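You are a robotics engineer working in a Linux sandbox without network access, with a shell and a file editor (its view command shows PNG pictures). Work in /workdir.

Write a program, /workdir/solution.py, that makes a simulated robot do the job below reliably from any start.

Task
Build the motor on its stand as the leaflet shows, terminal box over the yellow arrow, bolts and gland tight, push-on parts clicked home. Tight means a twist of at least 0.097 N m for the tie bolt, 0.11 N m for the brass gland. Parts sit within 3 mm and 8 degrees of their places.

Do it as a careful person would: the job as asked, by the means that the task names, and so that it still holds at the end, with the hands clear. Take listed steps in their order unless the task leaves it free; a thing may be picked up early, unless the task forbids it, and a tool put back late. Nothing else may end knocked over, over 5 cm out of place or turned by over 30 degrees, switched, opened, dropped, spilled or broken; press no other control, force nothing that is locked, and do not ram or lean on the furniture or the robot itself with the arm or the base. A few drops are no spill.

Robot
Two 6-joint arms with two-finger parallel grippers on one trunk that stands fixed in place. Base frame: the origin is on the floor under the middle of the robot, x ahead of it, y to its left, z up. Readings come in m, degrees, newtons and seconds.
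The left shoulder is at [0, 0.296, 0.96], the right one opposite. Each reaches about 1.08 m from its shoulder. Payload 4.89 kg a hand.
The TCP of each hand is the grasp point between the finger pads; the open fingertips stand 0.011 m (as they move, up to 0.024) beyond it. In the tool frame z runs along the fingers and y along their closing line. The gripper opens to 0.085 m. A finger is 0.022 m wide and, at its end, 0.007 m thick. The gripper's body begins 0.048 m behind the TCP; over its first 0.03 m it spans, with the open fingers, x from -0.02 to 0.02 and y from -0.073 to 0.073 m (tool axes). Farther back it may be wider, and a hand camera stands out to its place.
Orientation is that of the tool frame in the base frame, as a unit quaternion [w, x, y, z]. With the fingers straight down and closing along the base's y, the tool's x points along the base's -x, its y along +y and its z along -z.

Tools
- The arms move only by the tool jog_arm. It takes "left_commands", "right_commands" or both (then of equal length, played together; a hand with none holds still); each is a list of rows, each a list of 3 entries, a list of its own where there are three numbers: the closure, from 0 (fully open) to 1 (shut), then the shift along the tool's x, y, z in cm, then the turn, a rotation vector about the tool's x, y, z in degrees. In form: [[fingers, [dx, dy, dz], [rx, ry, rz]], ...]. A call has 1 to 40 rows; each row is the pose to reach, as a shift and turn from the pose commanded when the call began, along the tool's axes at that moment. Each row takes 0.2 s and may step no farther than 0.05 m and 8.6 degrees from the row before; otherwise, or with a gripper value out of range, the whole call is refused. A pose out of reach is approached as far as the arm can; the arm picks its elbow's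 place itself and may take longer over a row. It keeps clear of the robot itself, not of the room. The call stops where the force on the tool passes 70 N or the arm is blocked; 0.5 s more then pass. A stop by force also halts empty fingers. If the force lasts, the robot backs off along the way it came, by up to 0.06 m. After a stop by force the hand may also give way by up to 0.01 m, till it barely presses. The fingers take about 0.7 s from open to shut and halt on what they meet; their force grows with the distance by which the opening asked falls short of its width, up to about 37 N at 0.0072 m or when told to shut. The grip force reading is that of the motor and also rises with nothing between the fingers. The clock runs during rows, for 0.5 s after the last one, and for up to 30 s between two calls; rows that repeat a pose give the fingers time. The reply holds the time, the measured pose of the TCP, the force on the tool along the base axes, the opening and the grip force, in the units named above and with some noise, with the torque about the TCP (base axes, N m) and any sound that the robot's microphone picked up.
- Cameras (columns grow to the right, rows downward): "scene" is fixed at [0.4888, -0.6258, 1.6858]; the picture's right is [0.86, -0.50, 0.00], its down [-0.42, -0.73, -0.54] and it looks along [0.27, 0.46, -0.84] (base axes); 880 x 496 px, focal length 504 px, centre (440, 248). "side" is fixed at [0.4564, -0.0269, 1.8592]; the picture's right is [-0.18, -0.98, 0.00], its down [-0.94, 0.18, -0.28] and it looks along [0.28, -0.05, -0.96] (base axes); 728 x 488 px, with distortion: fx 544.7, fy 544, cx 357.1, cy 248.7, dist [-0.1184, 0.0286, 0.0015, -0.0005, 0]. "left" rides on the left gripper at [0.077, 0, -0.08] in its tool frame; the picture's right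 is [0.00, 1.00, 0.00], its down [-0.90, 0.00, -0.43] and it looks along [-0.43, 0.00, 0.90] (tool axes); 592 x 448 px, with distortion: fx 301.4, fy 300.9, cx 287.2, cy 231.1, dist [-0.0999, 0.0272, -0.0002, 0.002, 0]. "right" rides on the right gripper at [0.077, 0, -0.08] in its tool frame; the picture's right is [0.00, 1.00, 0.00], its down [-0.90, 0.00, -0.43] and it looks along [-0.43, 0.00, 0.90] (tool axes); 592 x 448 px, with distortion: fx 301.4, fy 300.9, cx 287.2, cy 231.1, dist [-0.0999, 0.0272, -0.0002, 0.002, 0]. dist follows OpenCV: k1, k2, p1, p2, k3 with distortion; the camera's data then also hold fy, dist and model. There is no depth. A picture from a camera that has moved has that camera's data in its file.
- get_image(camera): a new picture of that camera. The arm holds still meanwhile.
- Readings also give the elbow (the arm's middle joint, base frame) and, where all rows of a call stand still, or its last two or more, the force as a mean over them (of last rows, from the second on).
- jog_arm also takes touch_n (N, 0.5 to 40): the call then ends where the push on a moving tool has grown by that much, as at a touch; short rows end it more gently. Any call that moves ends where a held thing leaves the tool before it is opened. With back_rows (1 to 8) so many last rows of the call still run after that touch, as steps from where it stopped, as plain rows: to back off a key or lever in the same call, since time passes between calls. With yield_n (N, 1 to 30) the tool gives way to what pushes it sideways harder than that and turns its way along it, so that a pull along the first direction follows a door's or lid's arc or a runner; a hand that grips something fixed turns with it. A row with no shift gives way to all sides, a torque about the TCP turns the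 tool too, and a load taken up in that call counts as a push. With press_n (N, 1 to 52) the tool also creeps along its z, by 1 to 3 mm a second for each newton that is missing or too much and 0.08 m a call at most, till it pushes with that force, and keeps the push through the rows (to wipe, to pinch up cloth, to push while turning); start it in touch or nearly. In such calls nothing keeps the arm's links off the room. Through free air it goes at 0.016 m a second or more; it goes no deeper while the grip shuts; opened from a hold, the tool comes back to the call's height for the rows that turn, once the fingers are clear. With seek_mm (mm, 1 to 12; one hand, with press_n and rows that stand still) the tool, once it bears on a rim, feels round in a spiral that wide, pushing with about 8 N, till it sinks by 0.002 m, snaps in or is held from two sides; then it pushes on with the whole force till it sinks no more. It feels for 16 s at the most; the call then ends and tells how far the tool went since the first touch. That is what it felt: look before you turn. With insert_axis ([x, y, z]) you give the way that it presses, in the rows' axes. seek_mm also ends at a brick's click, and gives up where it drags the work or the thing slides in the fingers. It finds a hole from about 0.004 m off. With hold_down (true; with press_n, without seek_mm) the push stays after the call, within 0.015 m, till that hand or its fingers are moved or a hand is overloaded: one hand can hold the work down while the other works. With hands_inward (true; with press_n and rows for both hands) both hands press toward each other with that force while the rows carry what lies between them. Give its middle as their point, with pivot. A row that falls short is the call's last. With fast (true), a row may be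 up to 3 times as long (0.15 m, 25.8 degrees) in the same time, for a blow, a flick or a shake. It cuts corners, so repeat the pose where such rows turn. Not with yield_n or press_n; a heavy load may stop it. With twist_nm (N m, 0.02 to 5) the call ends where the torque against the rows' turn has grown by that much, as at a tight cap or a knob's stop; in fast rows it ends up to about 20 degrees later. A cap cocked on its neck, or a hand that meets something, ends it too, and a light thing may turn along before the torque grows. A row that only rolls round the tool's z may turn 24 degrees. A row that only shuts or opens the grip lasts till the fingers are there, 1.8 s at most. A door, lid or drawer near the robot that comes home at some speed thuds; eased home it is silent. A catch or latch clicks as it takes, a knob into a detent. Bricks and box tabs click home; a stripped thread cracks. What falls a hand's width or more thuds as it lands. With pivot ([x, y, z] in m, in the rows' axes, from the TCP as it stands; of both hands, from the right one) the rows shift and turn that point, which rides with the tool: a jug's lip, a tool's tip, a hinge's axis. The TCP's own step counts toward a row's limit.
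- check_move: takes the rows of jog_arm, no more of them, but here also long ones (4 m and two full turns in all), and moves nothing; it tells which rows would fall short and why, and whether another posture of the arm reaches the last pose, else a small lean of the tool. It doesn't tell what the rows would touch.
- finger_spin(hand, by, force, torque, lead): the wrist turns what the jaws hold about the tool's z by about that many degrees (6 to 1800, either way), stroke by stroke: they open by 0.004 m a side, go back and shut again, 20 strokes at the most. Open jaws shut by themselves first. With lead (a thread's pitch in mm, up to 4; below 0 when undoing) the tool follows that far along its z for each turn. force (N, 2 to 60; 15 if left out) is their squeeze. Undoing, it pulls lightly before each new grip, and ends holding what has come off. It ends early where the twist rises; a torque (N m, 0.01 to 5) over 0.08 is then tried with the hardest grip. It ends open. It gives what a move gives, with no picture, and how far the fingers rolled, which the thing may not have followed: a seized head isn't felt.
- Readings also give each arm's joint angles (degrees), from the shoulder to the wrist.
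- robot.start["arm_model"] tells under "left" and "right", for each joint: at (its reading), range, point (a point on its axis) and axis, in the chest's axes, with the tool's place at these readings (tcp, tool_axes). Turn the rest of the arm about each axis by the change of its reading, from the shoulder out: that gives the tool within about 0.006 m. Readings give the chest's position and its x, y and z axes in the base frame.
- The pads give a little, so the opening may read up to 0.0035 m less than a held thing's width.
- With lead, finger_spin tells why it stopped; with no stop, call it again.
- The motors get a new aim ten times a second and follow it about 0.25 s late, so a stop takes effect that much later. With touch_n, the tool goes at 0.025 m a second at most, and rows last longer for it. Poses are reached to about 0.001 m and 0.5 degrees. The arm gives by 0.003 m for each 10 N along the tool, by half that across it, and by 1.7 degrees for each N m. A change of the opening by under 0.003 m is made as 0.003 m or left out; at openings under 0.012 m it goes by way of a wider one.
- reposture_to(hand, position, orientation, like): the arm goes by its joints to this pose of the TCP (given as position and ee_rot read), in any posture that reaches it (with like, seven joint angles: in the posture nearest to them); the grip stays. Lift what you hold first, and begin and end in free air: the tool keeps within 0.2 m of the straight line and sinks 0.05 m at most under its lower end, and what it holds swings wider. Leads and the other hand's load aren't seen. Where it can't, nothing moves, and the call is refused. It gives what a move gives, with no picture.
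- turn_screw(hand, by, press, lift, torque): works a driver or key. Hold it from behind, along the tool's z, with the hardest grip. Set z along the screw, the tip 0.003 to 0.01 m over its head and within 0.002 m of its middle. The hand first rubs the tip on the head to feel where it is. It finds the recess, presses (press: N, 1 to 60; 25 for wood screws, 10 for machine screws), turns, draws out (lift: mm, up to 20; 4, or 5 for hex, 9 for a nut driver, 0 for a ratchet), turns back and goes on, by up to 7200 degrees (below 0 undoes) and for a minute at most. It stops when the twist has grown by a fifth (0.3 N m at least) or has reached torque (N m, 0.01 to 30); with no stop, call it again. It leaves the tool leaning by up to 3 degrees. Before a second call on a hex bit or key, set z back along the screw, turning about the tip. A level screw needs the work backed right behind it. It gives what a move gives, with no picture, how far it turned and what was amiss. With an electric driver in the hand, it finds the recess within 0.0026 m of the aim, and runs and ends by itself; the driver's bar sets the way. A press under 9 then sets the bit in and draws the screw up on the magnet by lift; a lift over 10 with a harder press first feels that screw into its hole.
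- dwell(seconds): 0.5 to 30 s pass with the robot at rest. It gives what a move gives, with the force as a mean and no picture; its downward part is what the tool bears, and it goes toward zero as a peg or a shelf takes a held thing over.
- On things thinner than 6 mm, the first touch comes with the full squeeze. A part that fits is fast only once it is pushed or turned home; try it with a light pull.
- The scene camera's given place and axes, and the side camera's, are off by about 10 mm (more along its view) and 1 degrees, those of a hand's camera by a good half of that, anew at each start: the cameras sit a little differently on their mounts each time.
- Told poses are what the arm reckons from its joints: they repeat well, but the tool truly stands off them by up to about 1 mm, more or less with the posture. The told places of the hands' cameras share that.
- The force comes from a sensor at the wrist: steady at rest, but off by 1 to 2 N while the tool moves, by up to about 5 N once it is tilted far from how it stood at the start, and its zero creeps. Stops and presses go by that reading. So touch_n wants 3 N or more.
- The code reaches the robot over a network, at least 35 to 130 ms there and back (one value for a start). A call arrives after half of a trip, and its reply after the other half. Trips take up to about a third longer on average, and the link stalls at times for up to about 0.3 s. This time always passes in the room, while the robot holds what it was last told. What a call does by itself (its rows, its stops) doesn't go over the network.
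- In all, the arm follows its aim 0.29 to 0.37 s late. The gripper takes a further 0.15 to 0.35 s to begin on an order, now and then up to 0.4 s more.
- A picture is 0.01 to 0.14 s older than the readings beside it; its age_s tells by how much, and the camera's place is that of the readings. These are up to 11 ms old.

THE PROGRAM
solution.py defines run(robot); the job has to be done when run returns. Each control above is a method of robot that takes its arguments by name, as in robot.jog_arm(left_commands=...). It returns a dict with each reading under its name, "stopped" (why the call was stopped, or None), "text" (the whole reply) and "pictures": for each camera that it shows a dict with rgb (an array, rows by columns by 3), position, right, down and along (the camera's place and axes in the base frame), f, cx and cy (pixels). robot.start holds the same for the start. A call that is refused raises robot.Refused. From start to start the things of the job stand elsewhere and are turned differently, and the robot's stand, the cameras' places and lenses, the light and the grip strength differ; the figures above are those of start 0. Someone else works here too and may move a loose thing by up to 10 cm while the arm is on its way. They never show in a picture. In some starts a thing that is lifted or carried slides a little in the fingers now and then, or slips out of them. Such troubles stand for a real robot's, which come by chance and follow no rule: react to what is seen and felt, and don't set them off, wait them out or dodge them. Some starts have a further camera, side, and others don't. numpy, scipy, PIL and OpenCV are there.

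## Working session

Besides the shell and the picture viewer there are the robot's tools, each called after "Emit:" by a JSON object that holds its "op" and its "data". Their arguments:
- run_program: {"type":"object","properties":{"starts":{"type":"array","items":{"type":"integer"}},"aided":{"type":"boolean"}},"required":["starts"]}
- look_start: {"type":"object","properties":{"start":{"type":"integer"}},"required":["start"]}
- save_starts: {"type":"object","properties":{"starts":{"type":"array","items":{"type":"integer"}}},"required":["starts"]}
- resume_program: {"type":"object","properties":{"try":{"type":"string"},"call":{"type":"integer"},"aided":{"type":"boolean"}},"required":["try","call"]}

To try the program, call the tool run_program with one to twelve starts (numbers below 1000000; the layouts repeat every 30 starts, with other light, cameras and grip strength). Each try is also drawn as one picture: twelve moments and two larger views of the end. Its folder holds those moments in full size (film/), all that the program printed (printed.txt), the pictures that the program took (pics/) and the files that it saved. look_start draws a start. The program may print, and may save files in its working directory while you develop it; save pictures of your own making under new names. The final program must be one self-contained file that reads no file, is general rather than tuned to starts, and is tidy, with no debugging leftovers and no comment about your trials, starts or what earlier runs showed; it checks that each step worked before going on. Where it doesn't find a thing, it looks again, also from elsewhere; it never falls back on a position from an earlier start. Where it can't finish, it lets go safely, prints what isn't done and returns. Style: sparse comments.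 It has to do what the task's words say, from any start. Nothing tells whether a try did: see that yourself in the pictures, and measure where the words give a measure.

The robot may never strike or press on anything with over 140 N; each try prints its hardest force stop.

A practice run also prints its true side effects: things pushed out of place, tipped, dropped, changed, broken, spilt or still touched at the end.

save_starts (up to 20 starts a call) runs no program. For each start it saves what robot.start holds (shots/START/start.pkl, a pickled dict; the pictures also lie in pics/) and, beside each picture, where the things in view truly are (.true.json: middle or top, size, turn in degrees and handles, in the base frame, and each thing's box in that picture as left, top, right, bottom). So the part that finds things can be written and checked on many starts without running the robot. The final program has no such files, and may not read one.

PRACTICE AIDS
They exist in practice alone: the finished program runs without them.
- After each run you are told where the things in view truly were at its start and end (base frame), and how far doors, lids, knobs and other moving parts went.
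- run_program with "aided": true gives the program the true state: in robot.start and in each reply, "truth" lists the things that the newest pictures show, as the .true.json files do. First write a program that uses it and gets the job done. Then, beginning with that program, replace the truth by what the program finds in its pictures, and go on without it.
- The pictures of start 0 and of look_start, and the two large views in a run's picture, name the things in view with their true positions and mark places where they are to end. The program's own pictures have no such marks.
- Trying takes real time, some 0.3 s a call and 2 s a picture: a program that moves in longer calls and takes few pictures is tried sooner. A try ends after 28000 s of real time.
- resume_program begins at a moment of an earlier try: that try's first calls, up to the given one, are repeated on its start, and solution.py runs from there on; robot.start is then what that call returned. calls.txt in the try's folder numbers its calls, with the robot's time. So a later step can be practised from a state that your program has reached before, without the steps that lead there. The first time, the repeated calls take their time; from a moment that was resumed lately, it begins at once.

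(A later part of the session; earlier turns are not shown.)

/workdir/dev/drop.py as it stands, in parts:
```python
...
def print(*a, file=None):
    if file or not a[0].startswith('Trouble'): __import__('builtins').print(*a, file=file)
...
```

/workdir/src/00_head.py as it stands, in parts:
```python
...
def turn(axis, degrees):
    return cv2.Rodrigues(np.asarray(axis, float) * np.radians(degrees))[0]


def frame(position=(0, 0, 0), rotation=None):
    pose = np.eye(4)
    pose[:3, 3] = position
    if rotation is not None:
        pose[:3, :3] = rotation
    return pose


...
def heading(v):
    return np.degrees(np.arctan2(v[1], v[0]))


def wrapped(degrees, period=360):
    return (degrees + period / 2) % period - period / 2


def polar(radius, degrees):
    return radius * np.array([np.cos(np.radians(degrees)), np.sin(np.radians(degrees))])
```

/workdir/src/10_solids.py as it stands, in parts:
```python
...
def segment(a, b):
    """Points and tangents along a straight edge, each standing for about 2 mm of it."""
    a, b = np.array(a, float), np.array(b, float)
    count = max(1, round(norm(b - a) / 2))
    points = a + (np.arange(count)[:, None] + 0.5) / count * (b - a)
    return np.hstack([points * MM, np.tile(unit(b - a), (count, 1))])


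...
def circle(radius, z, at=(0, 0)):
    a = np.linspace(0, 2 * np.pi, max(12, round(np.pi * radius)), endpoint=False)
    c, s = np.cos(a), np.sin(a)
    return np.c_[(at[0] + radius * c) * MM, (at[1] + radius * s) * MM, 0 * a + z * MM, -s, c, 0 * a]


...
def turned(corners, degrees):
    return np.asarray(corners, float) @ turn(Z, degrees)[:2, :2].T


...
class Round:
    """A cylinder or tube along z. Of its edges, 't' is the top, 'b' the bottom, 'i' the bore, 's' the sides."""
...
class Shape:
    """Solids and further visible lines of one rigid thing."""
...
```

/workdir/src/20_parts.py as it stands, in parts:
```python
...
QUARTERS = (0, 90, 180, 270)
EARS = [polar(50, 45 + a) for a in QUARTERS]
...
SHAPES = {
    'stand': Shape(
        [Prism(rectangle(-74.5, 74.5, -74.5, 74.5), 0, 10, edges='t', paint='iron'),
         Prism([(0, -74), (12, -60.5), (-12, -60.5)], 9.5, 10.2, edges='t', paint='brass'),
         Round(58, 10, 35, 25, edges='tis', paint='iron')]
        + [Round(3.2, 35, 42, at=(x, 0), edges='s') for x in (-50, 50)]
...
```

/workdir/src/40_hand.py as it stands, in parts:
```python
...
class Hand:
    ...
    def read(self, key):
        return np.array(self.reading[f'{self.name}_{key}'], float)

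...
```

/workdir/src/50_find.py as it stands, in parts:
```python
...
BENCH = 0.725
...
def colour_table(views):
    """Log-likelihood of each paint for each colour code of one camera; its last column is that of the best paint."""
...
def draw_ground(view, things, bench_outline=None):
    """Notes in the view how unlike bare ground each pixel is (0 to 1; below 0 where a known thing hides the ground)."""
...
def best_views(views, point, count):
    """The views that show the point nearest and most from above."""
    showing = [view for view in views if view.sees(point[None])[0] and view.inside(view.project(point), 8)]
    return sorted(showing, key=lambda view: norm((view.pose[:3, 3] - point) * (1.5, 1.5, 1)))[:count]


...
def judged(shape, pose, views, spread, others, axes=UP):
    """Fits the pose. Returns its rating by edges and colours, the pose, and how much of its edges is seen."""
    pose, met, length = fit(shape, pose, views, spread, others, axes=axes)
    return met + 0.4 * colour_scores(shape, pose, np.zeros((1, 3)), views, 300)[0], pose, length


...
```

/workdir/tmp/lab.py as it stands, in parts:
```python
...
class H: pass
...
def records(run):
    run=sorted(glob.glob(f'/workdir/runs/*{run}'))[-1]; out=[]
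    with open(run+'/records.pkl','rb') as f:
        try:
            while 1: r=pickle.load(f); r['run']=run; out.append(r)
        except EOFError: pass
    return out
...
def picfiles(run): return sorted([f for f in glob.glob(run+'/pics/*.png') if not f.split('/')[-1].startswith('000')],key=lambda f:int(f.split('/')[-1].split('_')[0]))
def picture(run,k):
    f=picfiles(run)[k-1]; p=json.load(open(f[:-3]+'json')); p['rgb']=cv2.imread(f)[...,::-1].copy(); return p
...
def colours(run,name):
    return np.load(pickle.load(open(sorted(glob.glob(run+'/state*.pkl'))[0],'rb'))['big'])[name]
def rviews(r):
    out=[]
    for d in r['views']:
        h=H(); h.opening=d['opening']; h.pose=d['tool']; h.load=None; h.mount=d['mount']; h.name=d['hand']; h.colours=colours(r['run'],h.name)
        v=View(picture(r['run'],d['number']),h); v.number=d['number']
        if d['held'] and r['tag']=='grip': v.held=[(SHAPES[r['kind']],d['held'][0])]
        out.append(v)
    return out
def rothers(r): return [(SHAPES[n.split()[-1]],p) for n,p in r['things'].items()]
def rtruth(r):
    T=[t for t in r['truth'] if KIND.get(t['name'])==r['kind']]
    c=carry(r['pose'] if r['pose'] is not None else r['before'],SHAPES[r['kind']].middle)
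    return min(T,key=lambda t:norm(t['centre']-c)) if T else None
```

```bash
cd /workdir && sed -n 40,135p runs/036_start1033/log.txt | cut -c1-260
```

```text
   # plan flange left 0.01 lean 0 width 42 8.0 8.0 direct [820.   99.7 760. ]
28 87s jog_arm r 18  p [ 573.8 -561.5 1030.9] F [ 0.7  0.  -0.1] o 85.2 g 0  
29 89s jog_arm r 8  p [ 450.7 -620.7 1030.1] F [ 0.7 -0.2 -0.3] o 85.2 g 0  
30 93s jog_arm l 16  p [760.1 260.  862.6] F [-0.1  0.2 -0.4] o 57.3 g 0  
31 image left 13
32 95s jog_arm l 6  p [684.7 254.6 820.5] F [0.2 0.1 0. ] o 57.3 g 0  
33 image left 14
   # confirm flange 1.26 pics 13,14 est-true [-0.2 -0.2 -1.7] tilt 0.3/0 yaw 19.2/109.0 true [701. 248. 735.] [ 0. 20.]
   # tidied flange est-true [-0.5 -0.3 -0. ] tilt 0.0/0 yaw 18.8/109.0 true [701. 248. 735.] [ 0. 20.]
   # plan flange left 0.01 lean 0 width 42 8.0 8.0 direct [820.   99.7 760. ]
34 98s jog_arm l 5  p [699.8 248.  789.1] F [ 0.1 -0.6  0.6] o 57.3 g 0  
35 100s jog_arm l 9  p [701.1 247.6 787.9] F [-0.1  0.1  0.3] o 57.3 g 0  
36 104s jog_arm l 13 {'touch_n': 7} p [700.6 247.4 759.2] F [-0.2 -0.6  0.3] o 57.3 g 0  
37 106s jog_arm l 1  p [700.5 247.6 759.4] F [-0.2 -0.8  0.3] o 42.0 g 36  
38 107s jog_arm l 2  p [700.5 247.6 759.4] F [ 0.1 -0.5  0.4] o 42.0 g 36  
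39 109s jog_arm l 6  p [700.  247.8 783.9] F [-0.3 -0.2 -2.6] o 42.0 g 35  
40 image left 15
   # held 1.05 0.98 0.88 0.80 0.10 0.21 0.35 0.67 0.70 0.50 0.17 0.07
   # grip flange 1.05 turned 0.7 [ 0.4  0.1 -1.3] pics 15 est-true [ 0.4  0.9 -1.8] tilt 0.3/0 yaw 19.6/109.0 true [700. 247. 760.] [25. 45.]
41 112s jog_arm l 11  p [886.9  80.2 839.3] F [-0.1  0.  -3.2] o 42.0 g 36  
42 image left 16
43 114s jog_arm l 5  p [819.6 100.7 827.8] F [ 0.1 -0.1 -3.4] o 42.0 g 35  
44 image left 17
   # held 1.07 1.01 0.93 0.82 0.06 0.20 0.35 0.71 0.72 0.49 0.03 0.13
   # grip flange 1.07 turned 0.3 [ 0. -0. -0.] pics 17 est-true [ 1.   0.7 -0.9] tilt 0.1/0 yaw 0.6/90.0 true [819. 100. 803.] [68. 89.]
   # guide stand [0.3 0.5 0. ] pics 16,17 no truth
45 118s jog_arm l 9  p [821.   99.7 809.7] F [-0.4  0.3 -2.5] o 42.0 g 36  
46 120s jog_arm l 9  p [819.4 100.3 809.7] F [ 0.1 -0.2 -3.3] o 42.0 g 36  
47 123s jog_arm l 9  p [820.1 100.2 809.5] F [-0.2  0.  -2.7] o 42.0 g 36  
48 125s jog_arm l 11 {'touch_n': 6} p [820.5  99.9 798.8] F [ 0.5  0.8 -3.2] o 42.0 g 35 row 11 (left hand): touch 
   # felt 3.07
49 128s jog_arm l 7 {'press_n': 7, 'insert_axis': [-0.01, 0.0, 1.0]} p [820.1 100.  794.1] F [-1.3  0.2  4. ] o 42.0 g 36  
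   # pressed -1.63
50 129s jog_arm l 1  p [820.  100.  794.2] F [-0.3 -0.2  0.7] o 57.3 g 0  
51 130s jog_arm l 2  p [820.  100.  794.1] F [-0.2 -0.1  0.6] o 57.3 g 0  
52 132s jog_arm l 6  p [820.   99.8 821.2] F [ 0.1  0.  -0.2] o 57.3 g 0  
53 134s jog_arm l 5  p [787.8 118.2 833.6] F [ 0.2  0.3 -0.2] o 57.3 g 0  
54 image left 18
55 136s jog_arm l 6  p [883.1  90.1 853.8] F [-0.4 -0.5  0.2] o 57.3 g 0  
56 image left 19
   # axis 1.17 1.02 1.03 0.92
   # seated flange 1.17 [ 0.4 -0.  -1.9] pics 18,19 est-true [ 0.3 -0.3 -1.9] tilt 0.6/0 yaw -0.3/90.0 true [820. 100. 770.] [35. 55.]
   # DONE 1
   # saved 56
   # plan bearing left 9.46 lean 0 width 32 8.0 8.0 direct [820.2  99.7 777.1]
57 147s jog_arm l 10  p [715.2 -82.9 881.8] F [ 0.3 -0.1  0.3] o 48.3 g 0  
58 image left 20
59 149s jog_arm l 6  p [648.5 -43.7 837. ] F [-0.1 -0.4  0.2] o 48.3 g 0  
60 image left 21
   # confirm bearing 1.19 pics 20,21 est-true [ 0.3 -0.3 -1.9] tilt 0.5/0 yaw -0.8/-91.0 true [658. -57. 752.] [22. 32.]
   # tidied bearing est-true [-0.2 -0.   0. ] tilt 0.0/0 yaw -0.8/-91.0 true [658. -57. 752.] [22. 32.]
   # plan bearing left 9.46 lean 0 width 32 8.0 8.0 direct [820.2  99.7 777.1]
61 154s jog_arm l 5  p [658.4 -57.6 806.4] F [-0.6  0.3  0.6] o 48.3 g 0  
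62 157s jog_arm l 9  p [657.8 -56.7 806.4] F [ 0.3 -0.5  0. ] o 48.3 g 0  
63 160s jog_arm l 14 {'touch_n': 7} p [657.8 -57.  776.3] F [-0.3  0.1 -0.3] o 48.3 g 0  
64 162s jog_arm l 1  p [657.7 -57.  776.1] F [-0.4  0.2  0.1] o 32.1 g 36  
65 164s jog_arm l 2  p [657.7 -57.  776.1] F [-0.4  0.2  0.1] o 32.1 g 36  
66 166s jog_arm l 6  p [657.7 -56.8 801.1] F [ 0.1 -0.1  0. ] o 32.1 g 36  
67 image left 22
   # held 1.15 1.12 1.03 0.94 0.45 0.50 0.56 0.84 0.84 0.27 0.31 0.13
   # grip bearing 1.15 turned 0.19 [-0.2  0.  -0.6] pics 22 est-true [-0.3  0.2 -0.6] tilt 0.1/0 yaw -30.7/-91.0 true [658. -57. 777.] [47. 57.]
68 169s jog_arm l 10  p [886.3  82.5 844.7] F [-0.4 -0.2  0. ] o 32.1 g 36  
69 image left 23
70 171s jog_arm l 5  p [820.6  99.1 835.4] F [-0.3 -0.3 -0.3] o 32.1 g 36  
71 image left 24
   # held 1.18 1.12 1.04 0.93 0.45 0.58 0.53 0.84 0.84 0.17 -0.10 0.05
   # grip bearing 1.18 turned 0.27 [ 0.3 -0.1 -0.4] pics 24 est-true [-0.1 -0.  -0.7] tilt 0.3/0 yaw -15.1/-75.0 true [821.  99. 811.] [81. 91.]
   # guide flange [-0.   0.1  0. ] pics 23,24 est-true [ 0.2 -0.2  0. ] tilt 0.0/0 yaw -0.2/90.0 true [820. 100. 770.] [35. 55.]
72 174s jog_arm l 9  p [819.9 100.3 817.4] F [ 0.  -0.1  0.1] o 32.1 g 36  
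73 176s jog_arm l 9 {'touch_n': 6} p [819.9 100.3 806. ] F [ 0.1 -0.4  0.3] o 32.1 g 36  
   # felt -1.23
74 178s jog_arm l 1  p [819.9 100.3 806. ] F [-0.3 -0.2  0.3] o 47.7 g 0  
75 179s jog_arm l 2  p [819.9 100.3 806. ] F [-0.3 -0.1  0.2] o 47.7 g 0  
76 181s jog_arm l 6  p [819.9 100.2 836.3] F [ 0.2  0.1 -0.5] o 47.7 g 0  
77 182s jog_arm l 5  p [787.9 118.2 836.2] F [-0.1  0.   0.6] o 47.7 g 0  
78 image left 25
79 185s jog_arm l 6  p [882.4  91.2 856.4] F [-0.2 -0.5 -0.2] o 47.7 g 0  
80 image left 26
   # axis 1.28 1.14 1.14 0.95
   # seated bearing 1.28 [-0.1  0.3 -0.5] pics 25,26 est-true [ 0.2 -0.  -0.9] tilt 0.1/0 yaw -15.3/-75.0 true [820. 100. 778.] [48. 58.]
   # DONE 2
   # saved 80
   # plan stator left 0.91 lean 0 width 34 8.0 8.0 direct [820.2  99.7 768. ]
81 191s jog_arm l 10  p [929.1 196.  905.4] F [-0.2 -0.2 -0.1] o 50.7 g 0  
82 image left 27
83 193s jog_arm l 5  p [925.4 253.7 861.2] F [-0.2 -0.5  0.4] o 50.7 g 0  
84 image left 28
   # confirm stator 1.01 pics 27,28 est-true [ 0.1  0.7 -0. ] tilt 0.0/0 yaw 120.1/120.0 true [926. 235. 765.] [ 0. 80.]
   # tidied stator est-true [ 0.1  0.7 -0. ] tilt 0.0/0 yaw 120.1/120.0 true [926. 235. 765.] [ 0. 80.]
   # plan stator left 0.91 lean 0 width 34 8.0 8.0 direct [820.2  99.7 768. ]
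85 197s jog_arm l 9  p [929.  259.8 830.2] F [-0.4  0.1  0.3] o 50.7 g 0  
86 199s jog_arm l 9  p [930.  259.3 829.4] F [0.4 0.3 0. ] o 50.7 g 0  
87 202s jog_arm l 13 {'touch_n': 7} p [928.4 259.3 800.3] F [ 0.4 -0.1 -0.2] o 50.7 g 0  
88 205s jog_arm l 1  p [928.4 259.4 800.5] F [2.9 1.7 0.1] o 33.6 g 36  
89 206s jog_arm l 2  p [928.  259.2 800.5] F [-1.8  1.7  2. ] o 33.6 g 36  
90 208s jog_arm l 6  p [928.6 258.9 824.5] F [ -0.4   0.  -12.4] o 33.6 g 36  
```

```bash
cd /workdir && ls runs/035_start1033/pics | head -70 | tr '\n' ' '; cat tmp/pics.py; sed -n 56,86p runs/035_start1033/calls.txt; cat tmp/ov.py; sed -n 60,120p tmp/lab.py
```

```text
000_left.json 000_left.png 000_right.json 000_right.png 000_scene.json 000_scene.png 000_side.json 000_side.png 004_left.json 004_left.png 006_left.json 006_left.png 009_left.json 009_left.png 011_left.json 011_left.png 014_left.json 014_left.png 016_left.json 016_left.png 022_right.json 022_right.png 024_right.json 024_right.png 027_right.json 027_right.png 029_right.json 029_right.png 032_right.json 032_right.png 034_right.json 034_right.png 040_left.json 040_left.png 042_left.json 042_left.png 051_left.json 051_left.png 054_left.json 054_left.png 056_left.json 056_left.png 070_left.json 070_left.png 072_left.json 072_left.png 075_left.json 075_left.png 077_left.json 077_left.png 085_left.json 085_left.png 088_left.json 088_left.png 090_left.json 090_left.png 102_left.json 102_left.png 104_left.json 104_left.png 106_left.json 106_left.png 110_left.json 110_left.png 113_left.json 113_left.png 117_left.json 117_left.png 119_left.json 119_left.png import sys,glob,cv2,numpy as np
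run=sorted(glob.glob(f'/workdir/runs/*{sys.argv[1]}'))[-1]
fs=sorted([f for f in glob.glob(run+'/pics/*.png') if not f.split('/')[-1].startswith('000')],key=lambda f:int(f.split('/')[-1].split('_')[0]))
ims=[]
for a in sys.argv[2:]:
    f=fs[int(a)] if a.startswith('-') else fs[int(a)-1]
    im=cv2.imread(f)[::-1,::-1]; im=(255*(im/255.)**0.8).astype(np.uint8); ims.append(im); print(f.split('/')[-1],end=' ')
c=len(ims) if len(ims)<3 else 2 if len(ims)<=4 else 3
while len(ims)%c: ims.append(ims[0]*0)
cv2.imwrite('/workdir/tmp/a.png',np.vstack([np.hstack(ims[i:i+c]) for i in range(0,len(ims),c)]))
56 139.3 s jog_arm
57 139.3 s get_image
58 149.6 s jog_arm
59 149.6 s get_image
60 151.7 s jog_arm
61 151.8 s get_image
62 157.2 s jog_arm
63 159.8 s jog_arm
64 163.3 s jog_arm
65 164.8 s jog_arm
66 166.0 s jog_arm
67 167.9 s jog_arm
68 168.0 s get_image
69 172.2 s jog_arm
70 172.2 s get_image
71 174.2 s jog_arm
72 174.3 s get_image
73 178.2 s jog_arm
74 180.8 s jog_arm
75 183.3 s jog_arm
76 185.9 s jog_arm
77 188.4 s jog_arm
78 190.2 s jog_arm
79 191.3 s jog_arm
80 193.3 s jog_arm
81 195.1 s jog_arm
82 195.2 s get_image
83 197.4 s jog_arm
84 197.5 s get_image
85 202.3 s jog_arm
86 202.4 s get_image
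exec(open('/workdir/tmp/lab.py').read())
# ov.py RUN pic... : crops round the fitted pose in the records that use these pictures
want=[int(a) for a in sys.argv[2:]]; ims={}
for r in records(sys.argv[1]):
    for i,d in enumerate(r['views']):
        if d['number'] in want and d['number'] not in ims:
            v=rviews(dict(r,views=[d]))[0]; v.held=[]
            p=r['pose'] if r['pose'] is not None else r['before']
            c=v.project(carry(p,SHAPES[r['kind']].middle)); h=max(45,1.6*SHAPES[r['kind']].reach*301/norm(v.pose[:3,3]-p[:3,3])); s=200/h
            M=np.array([[-s,0,s*(c[0]+h)],[0,-s,s*(c[1]+h)]])
            im=cv2.warpAffine(v.rgb[...,::-1].copy(),M,(400,400),flags=cv2.INTER_CUBIC); im=(255*(im/255.)**0.75).astype(np.uint8)
            if r['pose'] is not None:
                for q in edge_marks(SHAPES[r['kind']],p,v)[1]@M[:,:2].T+M[:,2]: cv2.circle(im,(int(q[0]*8),int(q[1]*8)),7,(0,0,255),-1,cv2.LINE_AA,3)
            cv2.putText(im,f"{d['number']} {r['tag']}",(4,16),0,0.55,(0,255,255),1); ims[d['number']]=im
sheet([ims[k] for k in want if k in ims],min(4,len(ims)),'/workdir/tmp/a.png')
    hands={k:Hand(b,k) for k in('left','right')}; views=[]; truth={}
    for name,pic,reading,tr in d['views']:
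        h=hands[name]; h.reading=reading; v=View(pic,h); views.append(v)
        for t in tr or []: truth[(t['name'],round(t['centre'][0],2),round(t['centre'][1],2))]=t
    c=f[:-4]+'.cal'
    for h in hands.values(): h.colours=colour_table([v for v in views if v.hand is h])
    if cal:
        if os.path.exists(c) and cal!='new':
            for k,m in pickle.load(open(c,'rb')).items(): hands[k].mount=m
        else:
            for h in hands.values():
                t=time.time(); k=calibrate(h,[v for v in views if v.hand is h]); e=inverse(MOUNT)@h.mount
                0 and print(n,h.name,k,(e[:3,3]/MM).round(1),np.degrees(rotvec(e[:3,:3])).round(2),round(time.time()-t,1))
            pickle.dump({k:h.mount for k,h in hands.items()},open(c,'wb'))
    return hands,views,list(truth.values())
STARTS=sorted({int(f.split('_start')[1].split('/')[0]) for f in glob.glob('/workdir/runs/*_start*/survey.pkl')})
def ortho(views,z=0.74,s=1/0.0016,xr=(0.58,1.1),yr=(-0.52,0.42)):
    xx,yy=np.meshgrid(np.arange(xr[1],xr[0],-1/s),np.arange(yr[1],yr[0],-1/s),indexing='ij')
    P=np.dstack([xx,yy,0*xx+z]); best=np.full(xx.shape,9.); out=np.zeros(xx.shape+(3,),np.uint8)
    for v in views:
        uv=v.project(P).astype(np.float32); d=norm(P[...,:2]-v.pose[:2,3]); ok=v.inside(uv)&((uv[...,1]<270)|(abs(uv[...,0]-290)<95))&(d<best)
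        out[ok]=cv2.remap(v.rgb,uv,None,cv2.INTER_LINEAR)[ok]; best[ok]=d[ok]
    return out[...,::-1].copy()
KIND={'motor flange':'flange','stator frame':'stator','rear shield':'shield','small rotor':'rotor','sealed bearing':'bearing','preload washer':'washer','shaft seal':'seal','motor capacitor':'capacitor','terminal block':'block','tie bolt':'bolt','brass gland':'gland','terminal box lid':'lid'}
def records(run):
    run=sorted(glob.glob(f'/workdir/runs/*{run}'))[-1]; out=[]
    with open(run+'/records.pkl','rb') as f:
        try:
            while 1: r=pickle.load(f); r['run']=run; out.append(r)
        except EOFError: pass
    return out
@functools.cache
def picfiles(run): return sorted([f for f in glob.glob(run+'/pics/*.png') if not f.split('/')[-1].startswith('000')],key=lambda f:int(f.split('/')[-1].split('_')[0]))
def picture(run,k):
    f=picfiles(run)[k-1]; p=json.load(open(f[:-3]+'json')); p['rgb']=cv2.imread(f)[...,::-1].copy(); return p
@functools.lru_cache(4)
def colours(run,name):
    return np.load(pickle.load(open(sorted(glob.glob(run+'/state*.pkl'))[0],'rb'))['big'])[name]
def rviews(r):
    out=[]
    for d in r['views']:
        h=H(); h.opening=d['opening']; h.pose=d['tool']; h.load=None; h.mount=d['mount']; h.name=d['hand']; h.colours=colours(r['run'],h.name)
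        v=View(picture(r['run'],d['number']),h); v.number=d['number']
        if d['held'] and r['tag']=='grip': v.held=[(SHAPES[r['kind']],d['held'][0])]
        out.append(v)
    return out
def rothers(r): return [(SHAPES[n.split()[-1]],p) for n,p in r['things'].items()]
def rtruth(r):
    T=[t for t in r['truth'] if KIND.get(t['name'])==r['kind']]
    c=carry(r['pose'] if r['pose'] is not None else r['before'],SHAPES[r['kind']].middle)
    return min(T,key=lambda t:norm(t['centre']-c)) if T else None
```

```bash
cd /workdir && python - <<'EOF'
import cv2,numpy as np
run='runs/035_start1033/pics/'
ims=[]
for n in ('075','077','085','088','090','102','104','106','110','113','117','119'):
    im=cv2.imread(run+n+'_left.png')[::-1,::-1]; im=(255*(im/255.)**0.8).astype(np.uint8)
    im=im[40:400,116:476].copy(); cv2.putText(im,n,(5,20),0,0.7,(0,255,255),2); ims.append(im)
cv2.imwrite('tmp/a.png',np.vstack([np.hstack(ims[i:i+4]) for i in range(0,12,4)]))
EOF
```

```text
(no output)
```

View /workdir/tmp/a.png

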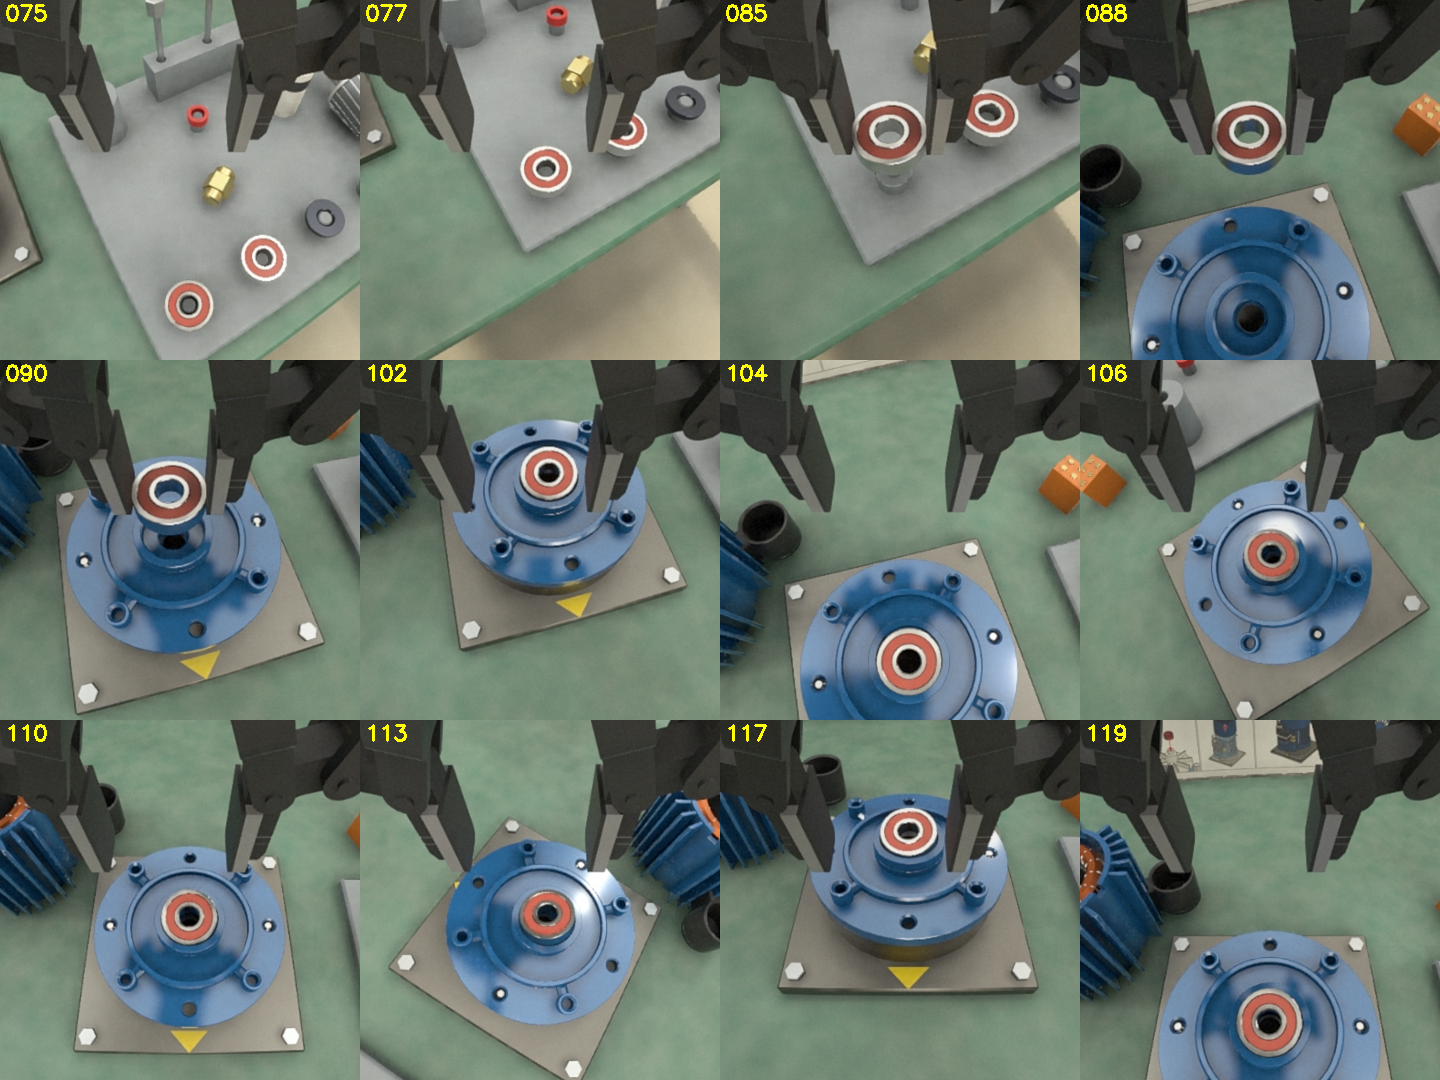

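```bash
cd /workdir && cat > tmp/y1.py <<'EOF'
exec(open('/workdir/tmp/lab.py').read())
for r in records('036_start1038'):
    if r['kind']=='flange' and r['tag'] in('search','confirm'):
        V=rviews(r); O=rothers(r); t=rtruth(r)
        if r['tag']=='search': V=best_views(V,np.array(t['centre']),4)
        for v in V: draw_ground(v,O)
        out=[]
        for a in range(0,90,5):
            p=frame((*t['centre'][:2],BENCH),turn(Z,t['yaw']+a))
            ra,q,l=judged(SHAPES['flange'],p,V,(1.5,1.5,0,0,0,2),O)
            out.append(f'{ra:.2f}')
        print(r['tag'],' '.join(out))
EOF
python tmp/y1.py; python tmp/ov.py 036_start1038 13 14 15 18; ls runs | tr '\n' ' ' | cut -c1-3000
```

```text
003_start0 004_start20 005_start13 006_start0 006_start1 007_start0 007_start1 007_start11 007_start16 007_start19 007_start22 007_start24 007_start25 007_start3 007_start6 007_start8 007_start9 008_start25 009_start25 010_start25 011_start25 012_start25 013_start17 014_start17 015_start17 016_start17 017_start17 018_start17 019_start17 020_start17 021_start9 022_start10 022_start12 022_start13 022_start14 022_start15 022_start2 022_start4 022_start5 022_start7 023_start17 023_start18 023_start20 023_start21 023_start23 023_start26 023_start27 023_start28 023_start29 024_start17 024_start2 025_start17 026_start11 026_start19 026_start2 026_start6 027_start120 027_start122 027_start125 027_start126 027_start135 027_start139 027_start144 027_start149 028_start151 028_start153 028_start154 028_start157 028_start158 028_start160 028_start162 028_start163 029_start159 029_start164 029_start166 029_start168 029_start170 029_start171 029_start172 029_start173 030_start180 031_start100 031_start104 032_start110 033_start1000 033_start1004 033_start1006 033_start1010 033_start1012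 033_start1015 033_start1016 033_start1017 033_start1018 034_start1020 034_start1021 034_start1022 034_start1023 034_start1024 034_start1025 034_start1026 034_start1027 034_start1028 034_start1029 035_start1031 035_start1032 035_start1033 035_start1035 035_start1037 035_start1038 035_start1039 035_start1041 035_start1043 035_start1044 036_start1033 036_start1038 Traceback (most recent call last):
  File "/workdir/tmp/y1.py", line 4, in <module>
    V=rviews(r); O=rothers(r); t=rtruth(r)
  File "<string>", line 101, in rviews
  File "<string>", line 97, in colours
IndexError: list index out of range
Traceback (most recent call last):
  File "/workdir/tmp/ov.py", line 7, in <module>
    v=rviews(dict(r,views=[d]))[0]; v.held=[]
      ~~~~~~^^^^^^^^^^^^^^^^^^^
  File "<string>", line 101, in rviews
  File "<string>", line 97, in colours
IndexError: list index out of range
```

View /workdir/tmp/a.png

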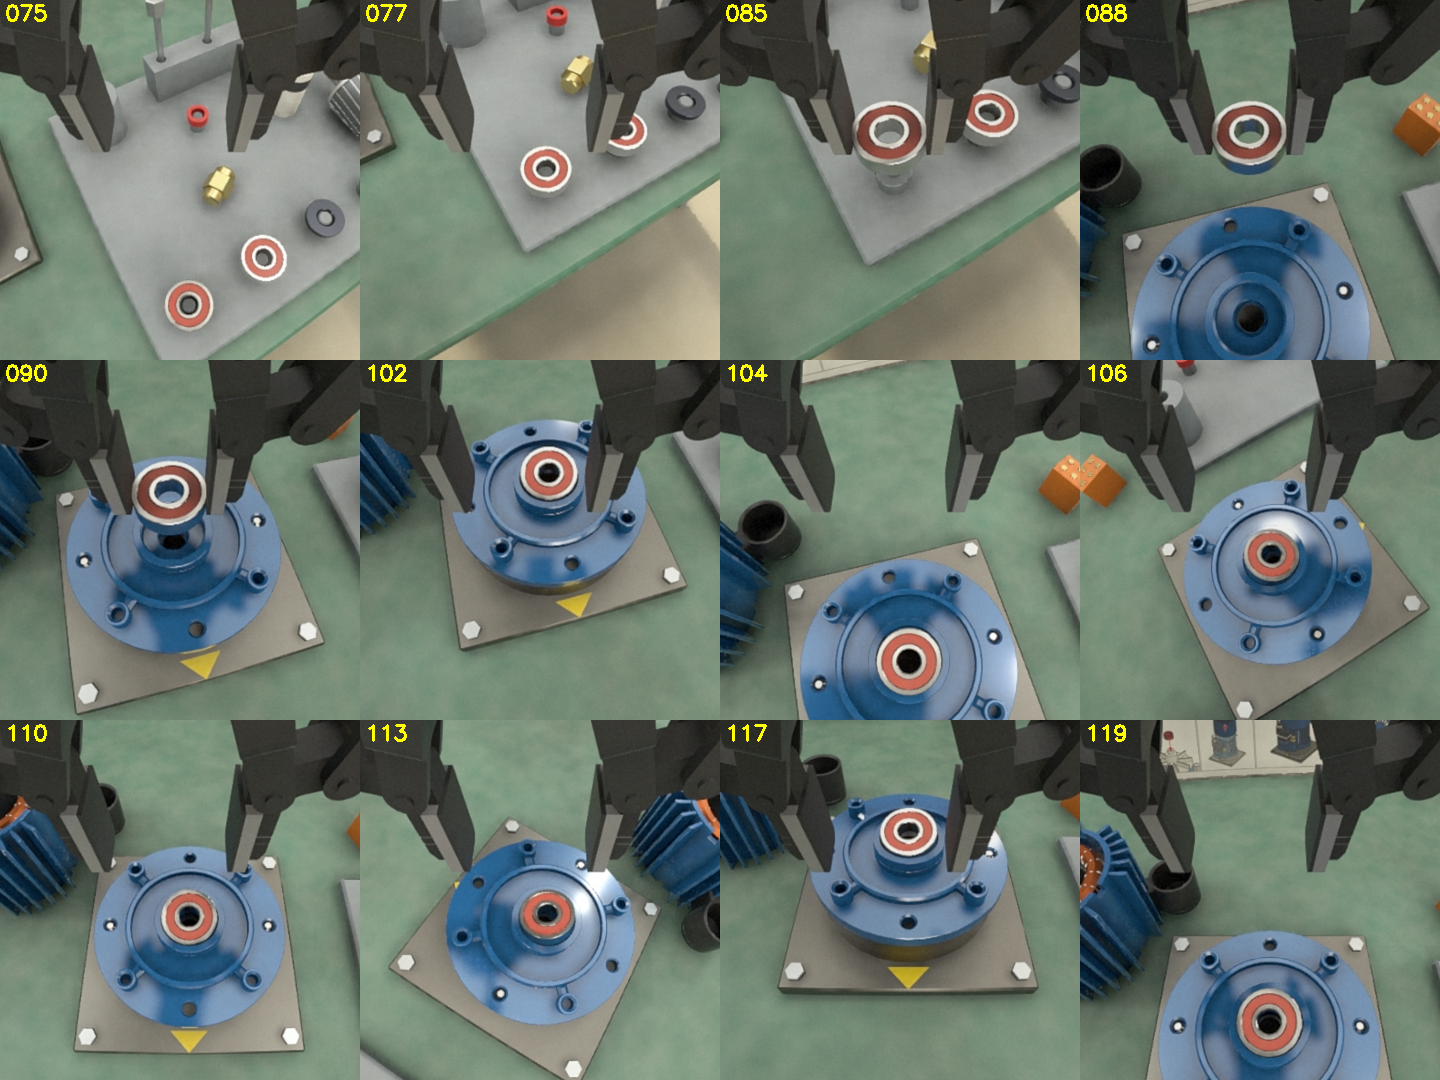

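```bash
cd /workdir && python - <<'EOF'
s=open('tmp/lab.py').read()
s=s.replace("""def colours(run,name):
""","""def colours(run,name):
    if not glob.glob(run+'/state*.pkl'):
        vs=[]
        for k in range(1,13):
            if name in picfiles(run)[k-1].split('/')[-1]: v=H(); v.rgb=picture(run,k)['rgb']; vs.append(v)
        return colour_table(vs)
""")
open('tmp/lab.py','w').write(s)
EOF
python tmp/y1.py; python tmp/ov.py 036_start1038 13 14 15 18
```

```text
search 1.09 1.09 1.00 1.00 0.97 0.98 0.98 1.01 1.04 1.05 1.04 1.03 0.99 0.97 0.97 1.00 1.01 1.10
confirm 1.22 1.21 1.14 1.13 1.11 1.11 1.10 1.12 1.17 1.16 1.16 1.12 1.10 1.10 1.12 1.12 1.13 1.22
confirm 1.15 1.16 1.06 1.06 1.03 1.03 1.03 1.06 1.11 1.10 1.11 1.06 1.06 1.04 1.05 1.05 1.06 1.15
confirm 1.23 1.23 1.13 1.13 1.11 1.12 1.13 1.12 1.18 1.17 1.18 1.13 1.12 1.12 1.12 1.13 1.14 1.23
```

View /workdir/tmp/a.png

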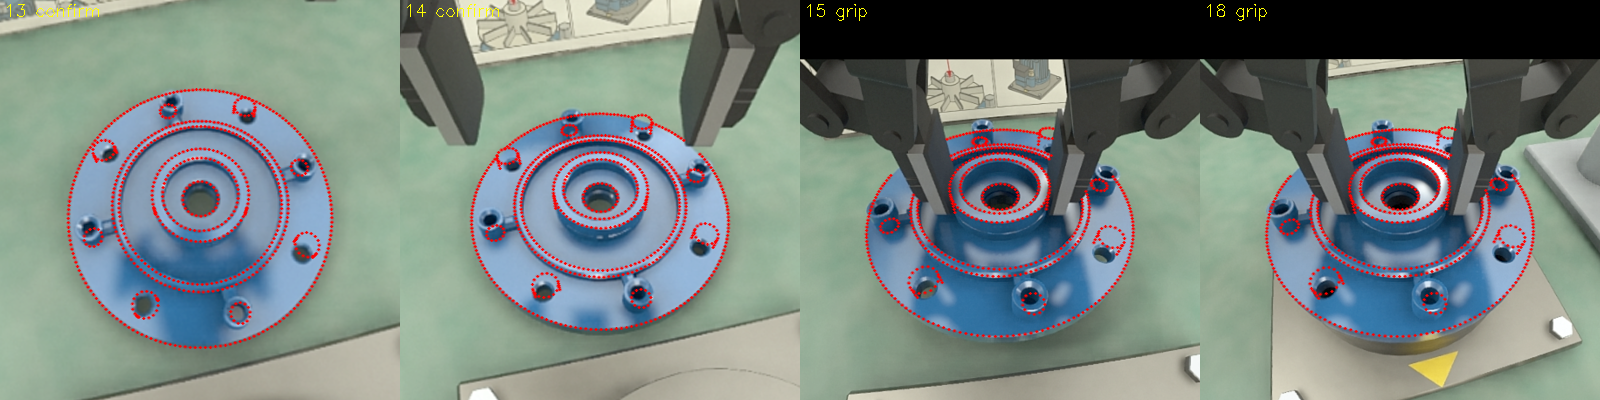

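```bash
cd /workdir && cat > tmp/y2.py <<'EOF'
exec(open('/workdir/tmp/lab.py').read())
from multiprocessing import Pool
cv2.setNumThreads(1)
def flange(bore,rib):
    lines=[circle(4, 8, polar(50, a)) for a in QUARTERS] + [circle(8, 12.6)]
    if rib: lines+=[segment((*turned([(39.5,y)],45+a)[0],rib[1]),(*turned([(45.5,y)],45+a)[0],rib[1])) for a in QUARTERS for y in(-rib[0],rib[0])]
    return Shape([Round(60, 0, 8, edges='t', paint='blue'), Round(21, 8, 20, 16.5, edges='tis', paint='blue'),
         Round(39.5, 8, 12, 36.5, edges='ti', paint='blue')]
        + [Round(5.1, 8, 16.6, 3, at, edges='ts'+'i'*bore, paint='blue') for at in EARS],lines)
MODELS=[flange(0,None),flange(1,None),flange(0,(1.5,12)),flange(0,(2,12)),flange(0,(2,10.5)),flange(1,(2,12))]
def job(run):
    rows=[]
    try: R=records(run)
    except Exception: return rows
    R=[r for r in R if r['kind']=='flange' and r['tag'] in('search','confirm') and r['pose'] is not None][:2]
    for r in R:
        V=rviews(r); O=rothers(r); p0=r['pose']
        if '1038' in run: p0=p0@frame(rotation=turn(Z,43))
        if r['tag']=='search': V=best_views(V,p0[:3,3],4)
        for v in V: draw_ground(v,O)
        m=[]
        for M in MODELS:
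            T=[judged(M,p0@frame(rotation=turn(Z,a)),V,(1,1,0,0,0,5),O) for a in range(0,90,9)]
            e=np.array([abs(wrapped(heading(t[1][:3,0])-heading(p0[:3,0]),90)) for t in T]); ra=np.array([t[0] for t in T])
            m.append(ra[e<8].max()-ra[e>=8].max())
        rows.append((run,r['tag'],m))
    return rows
runs=[os.path.basename(os.path.dirname(f)) for f in sorted(glob.glob('/workdir/runs/*/records.pkl'))]
runs=[r for r in runs if r>='027']
with Pool(6) as P: rows=sum(P.map(job,runs),[])
np.set_printoptions(precision=3)
for tag in('search','confirm'):
    m=np.array([r[2] for r in rows if r[1]==tag]); print(tag,len(m),'min',m.min(0),'p10',np.percentile(m,10,0),'med',np.median(m,0))
    for r in rows:
        if r[1]==tag and r[2][0]<0.02: print('  ',r[0],np.array(r[2]))
EOF
nproc; time python tmp/y2.py
```

```text
2
search 49 min [0.015 0.043 0.027 0.024 0.021 0.052] p10 [0.022 0.058 0.035 0.036 0.035 0.07 ] med [0.035 0.072 0.048 0.051 0.049 0.084]
   034_start1022 [0.015 0.053 0.027 0.024 0.021 0.068]
confirm 47 min [0.013 0.045 0.034 0.044 0.041 0.047] p10 [0.046 0.077 0.056 0.055 0.057 0.073] med [0.061 0.089 0.069 0.069 0.069 0.096]
   034_start1024 [0.013 0.045 0.034 0.044 0.041 0.047]
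real	9m10.799s
user	18m8.415s
sys	0m1.638s
```

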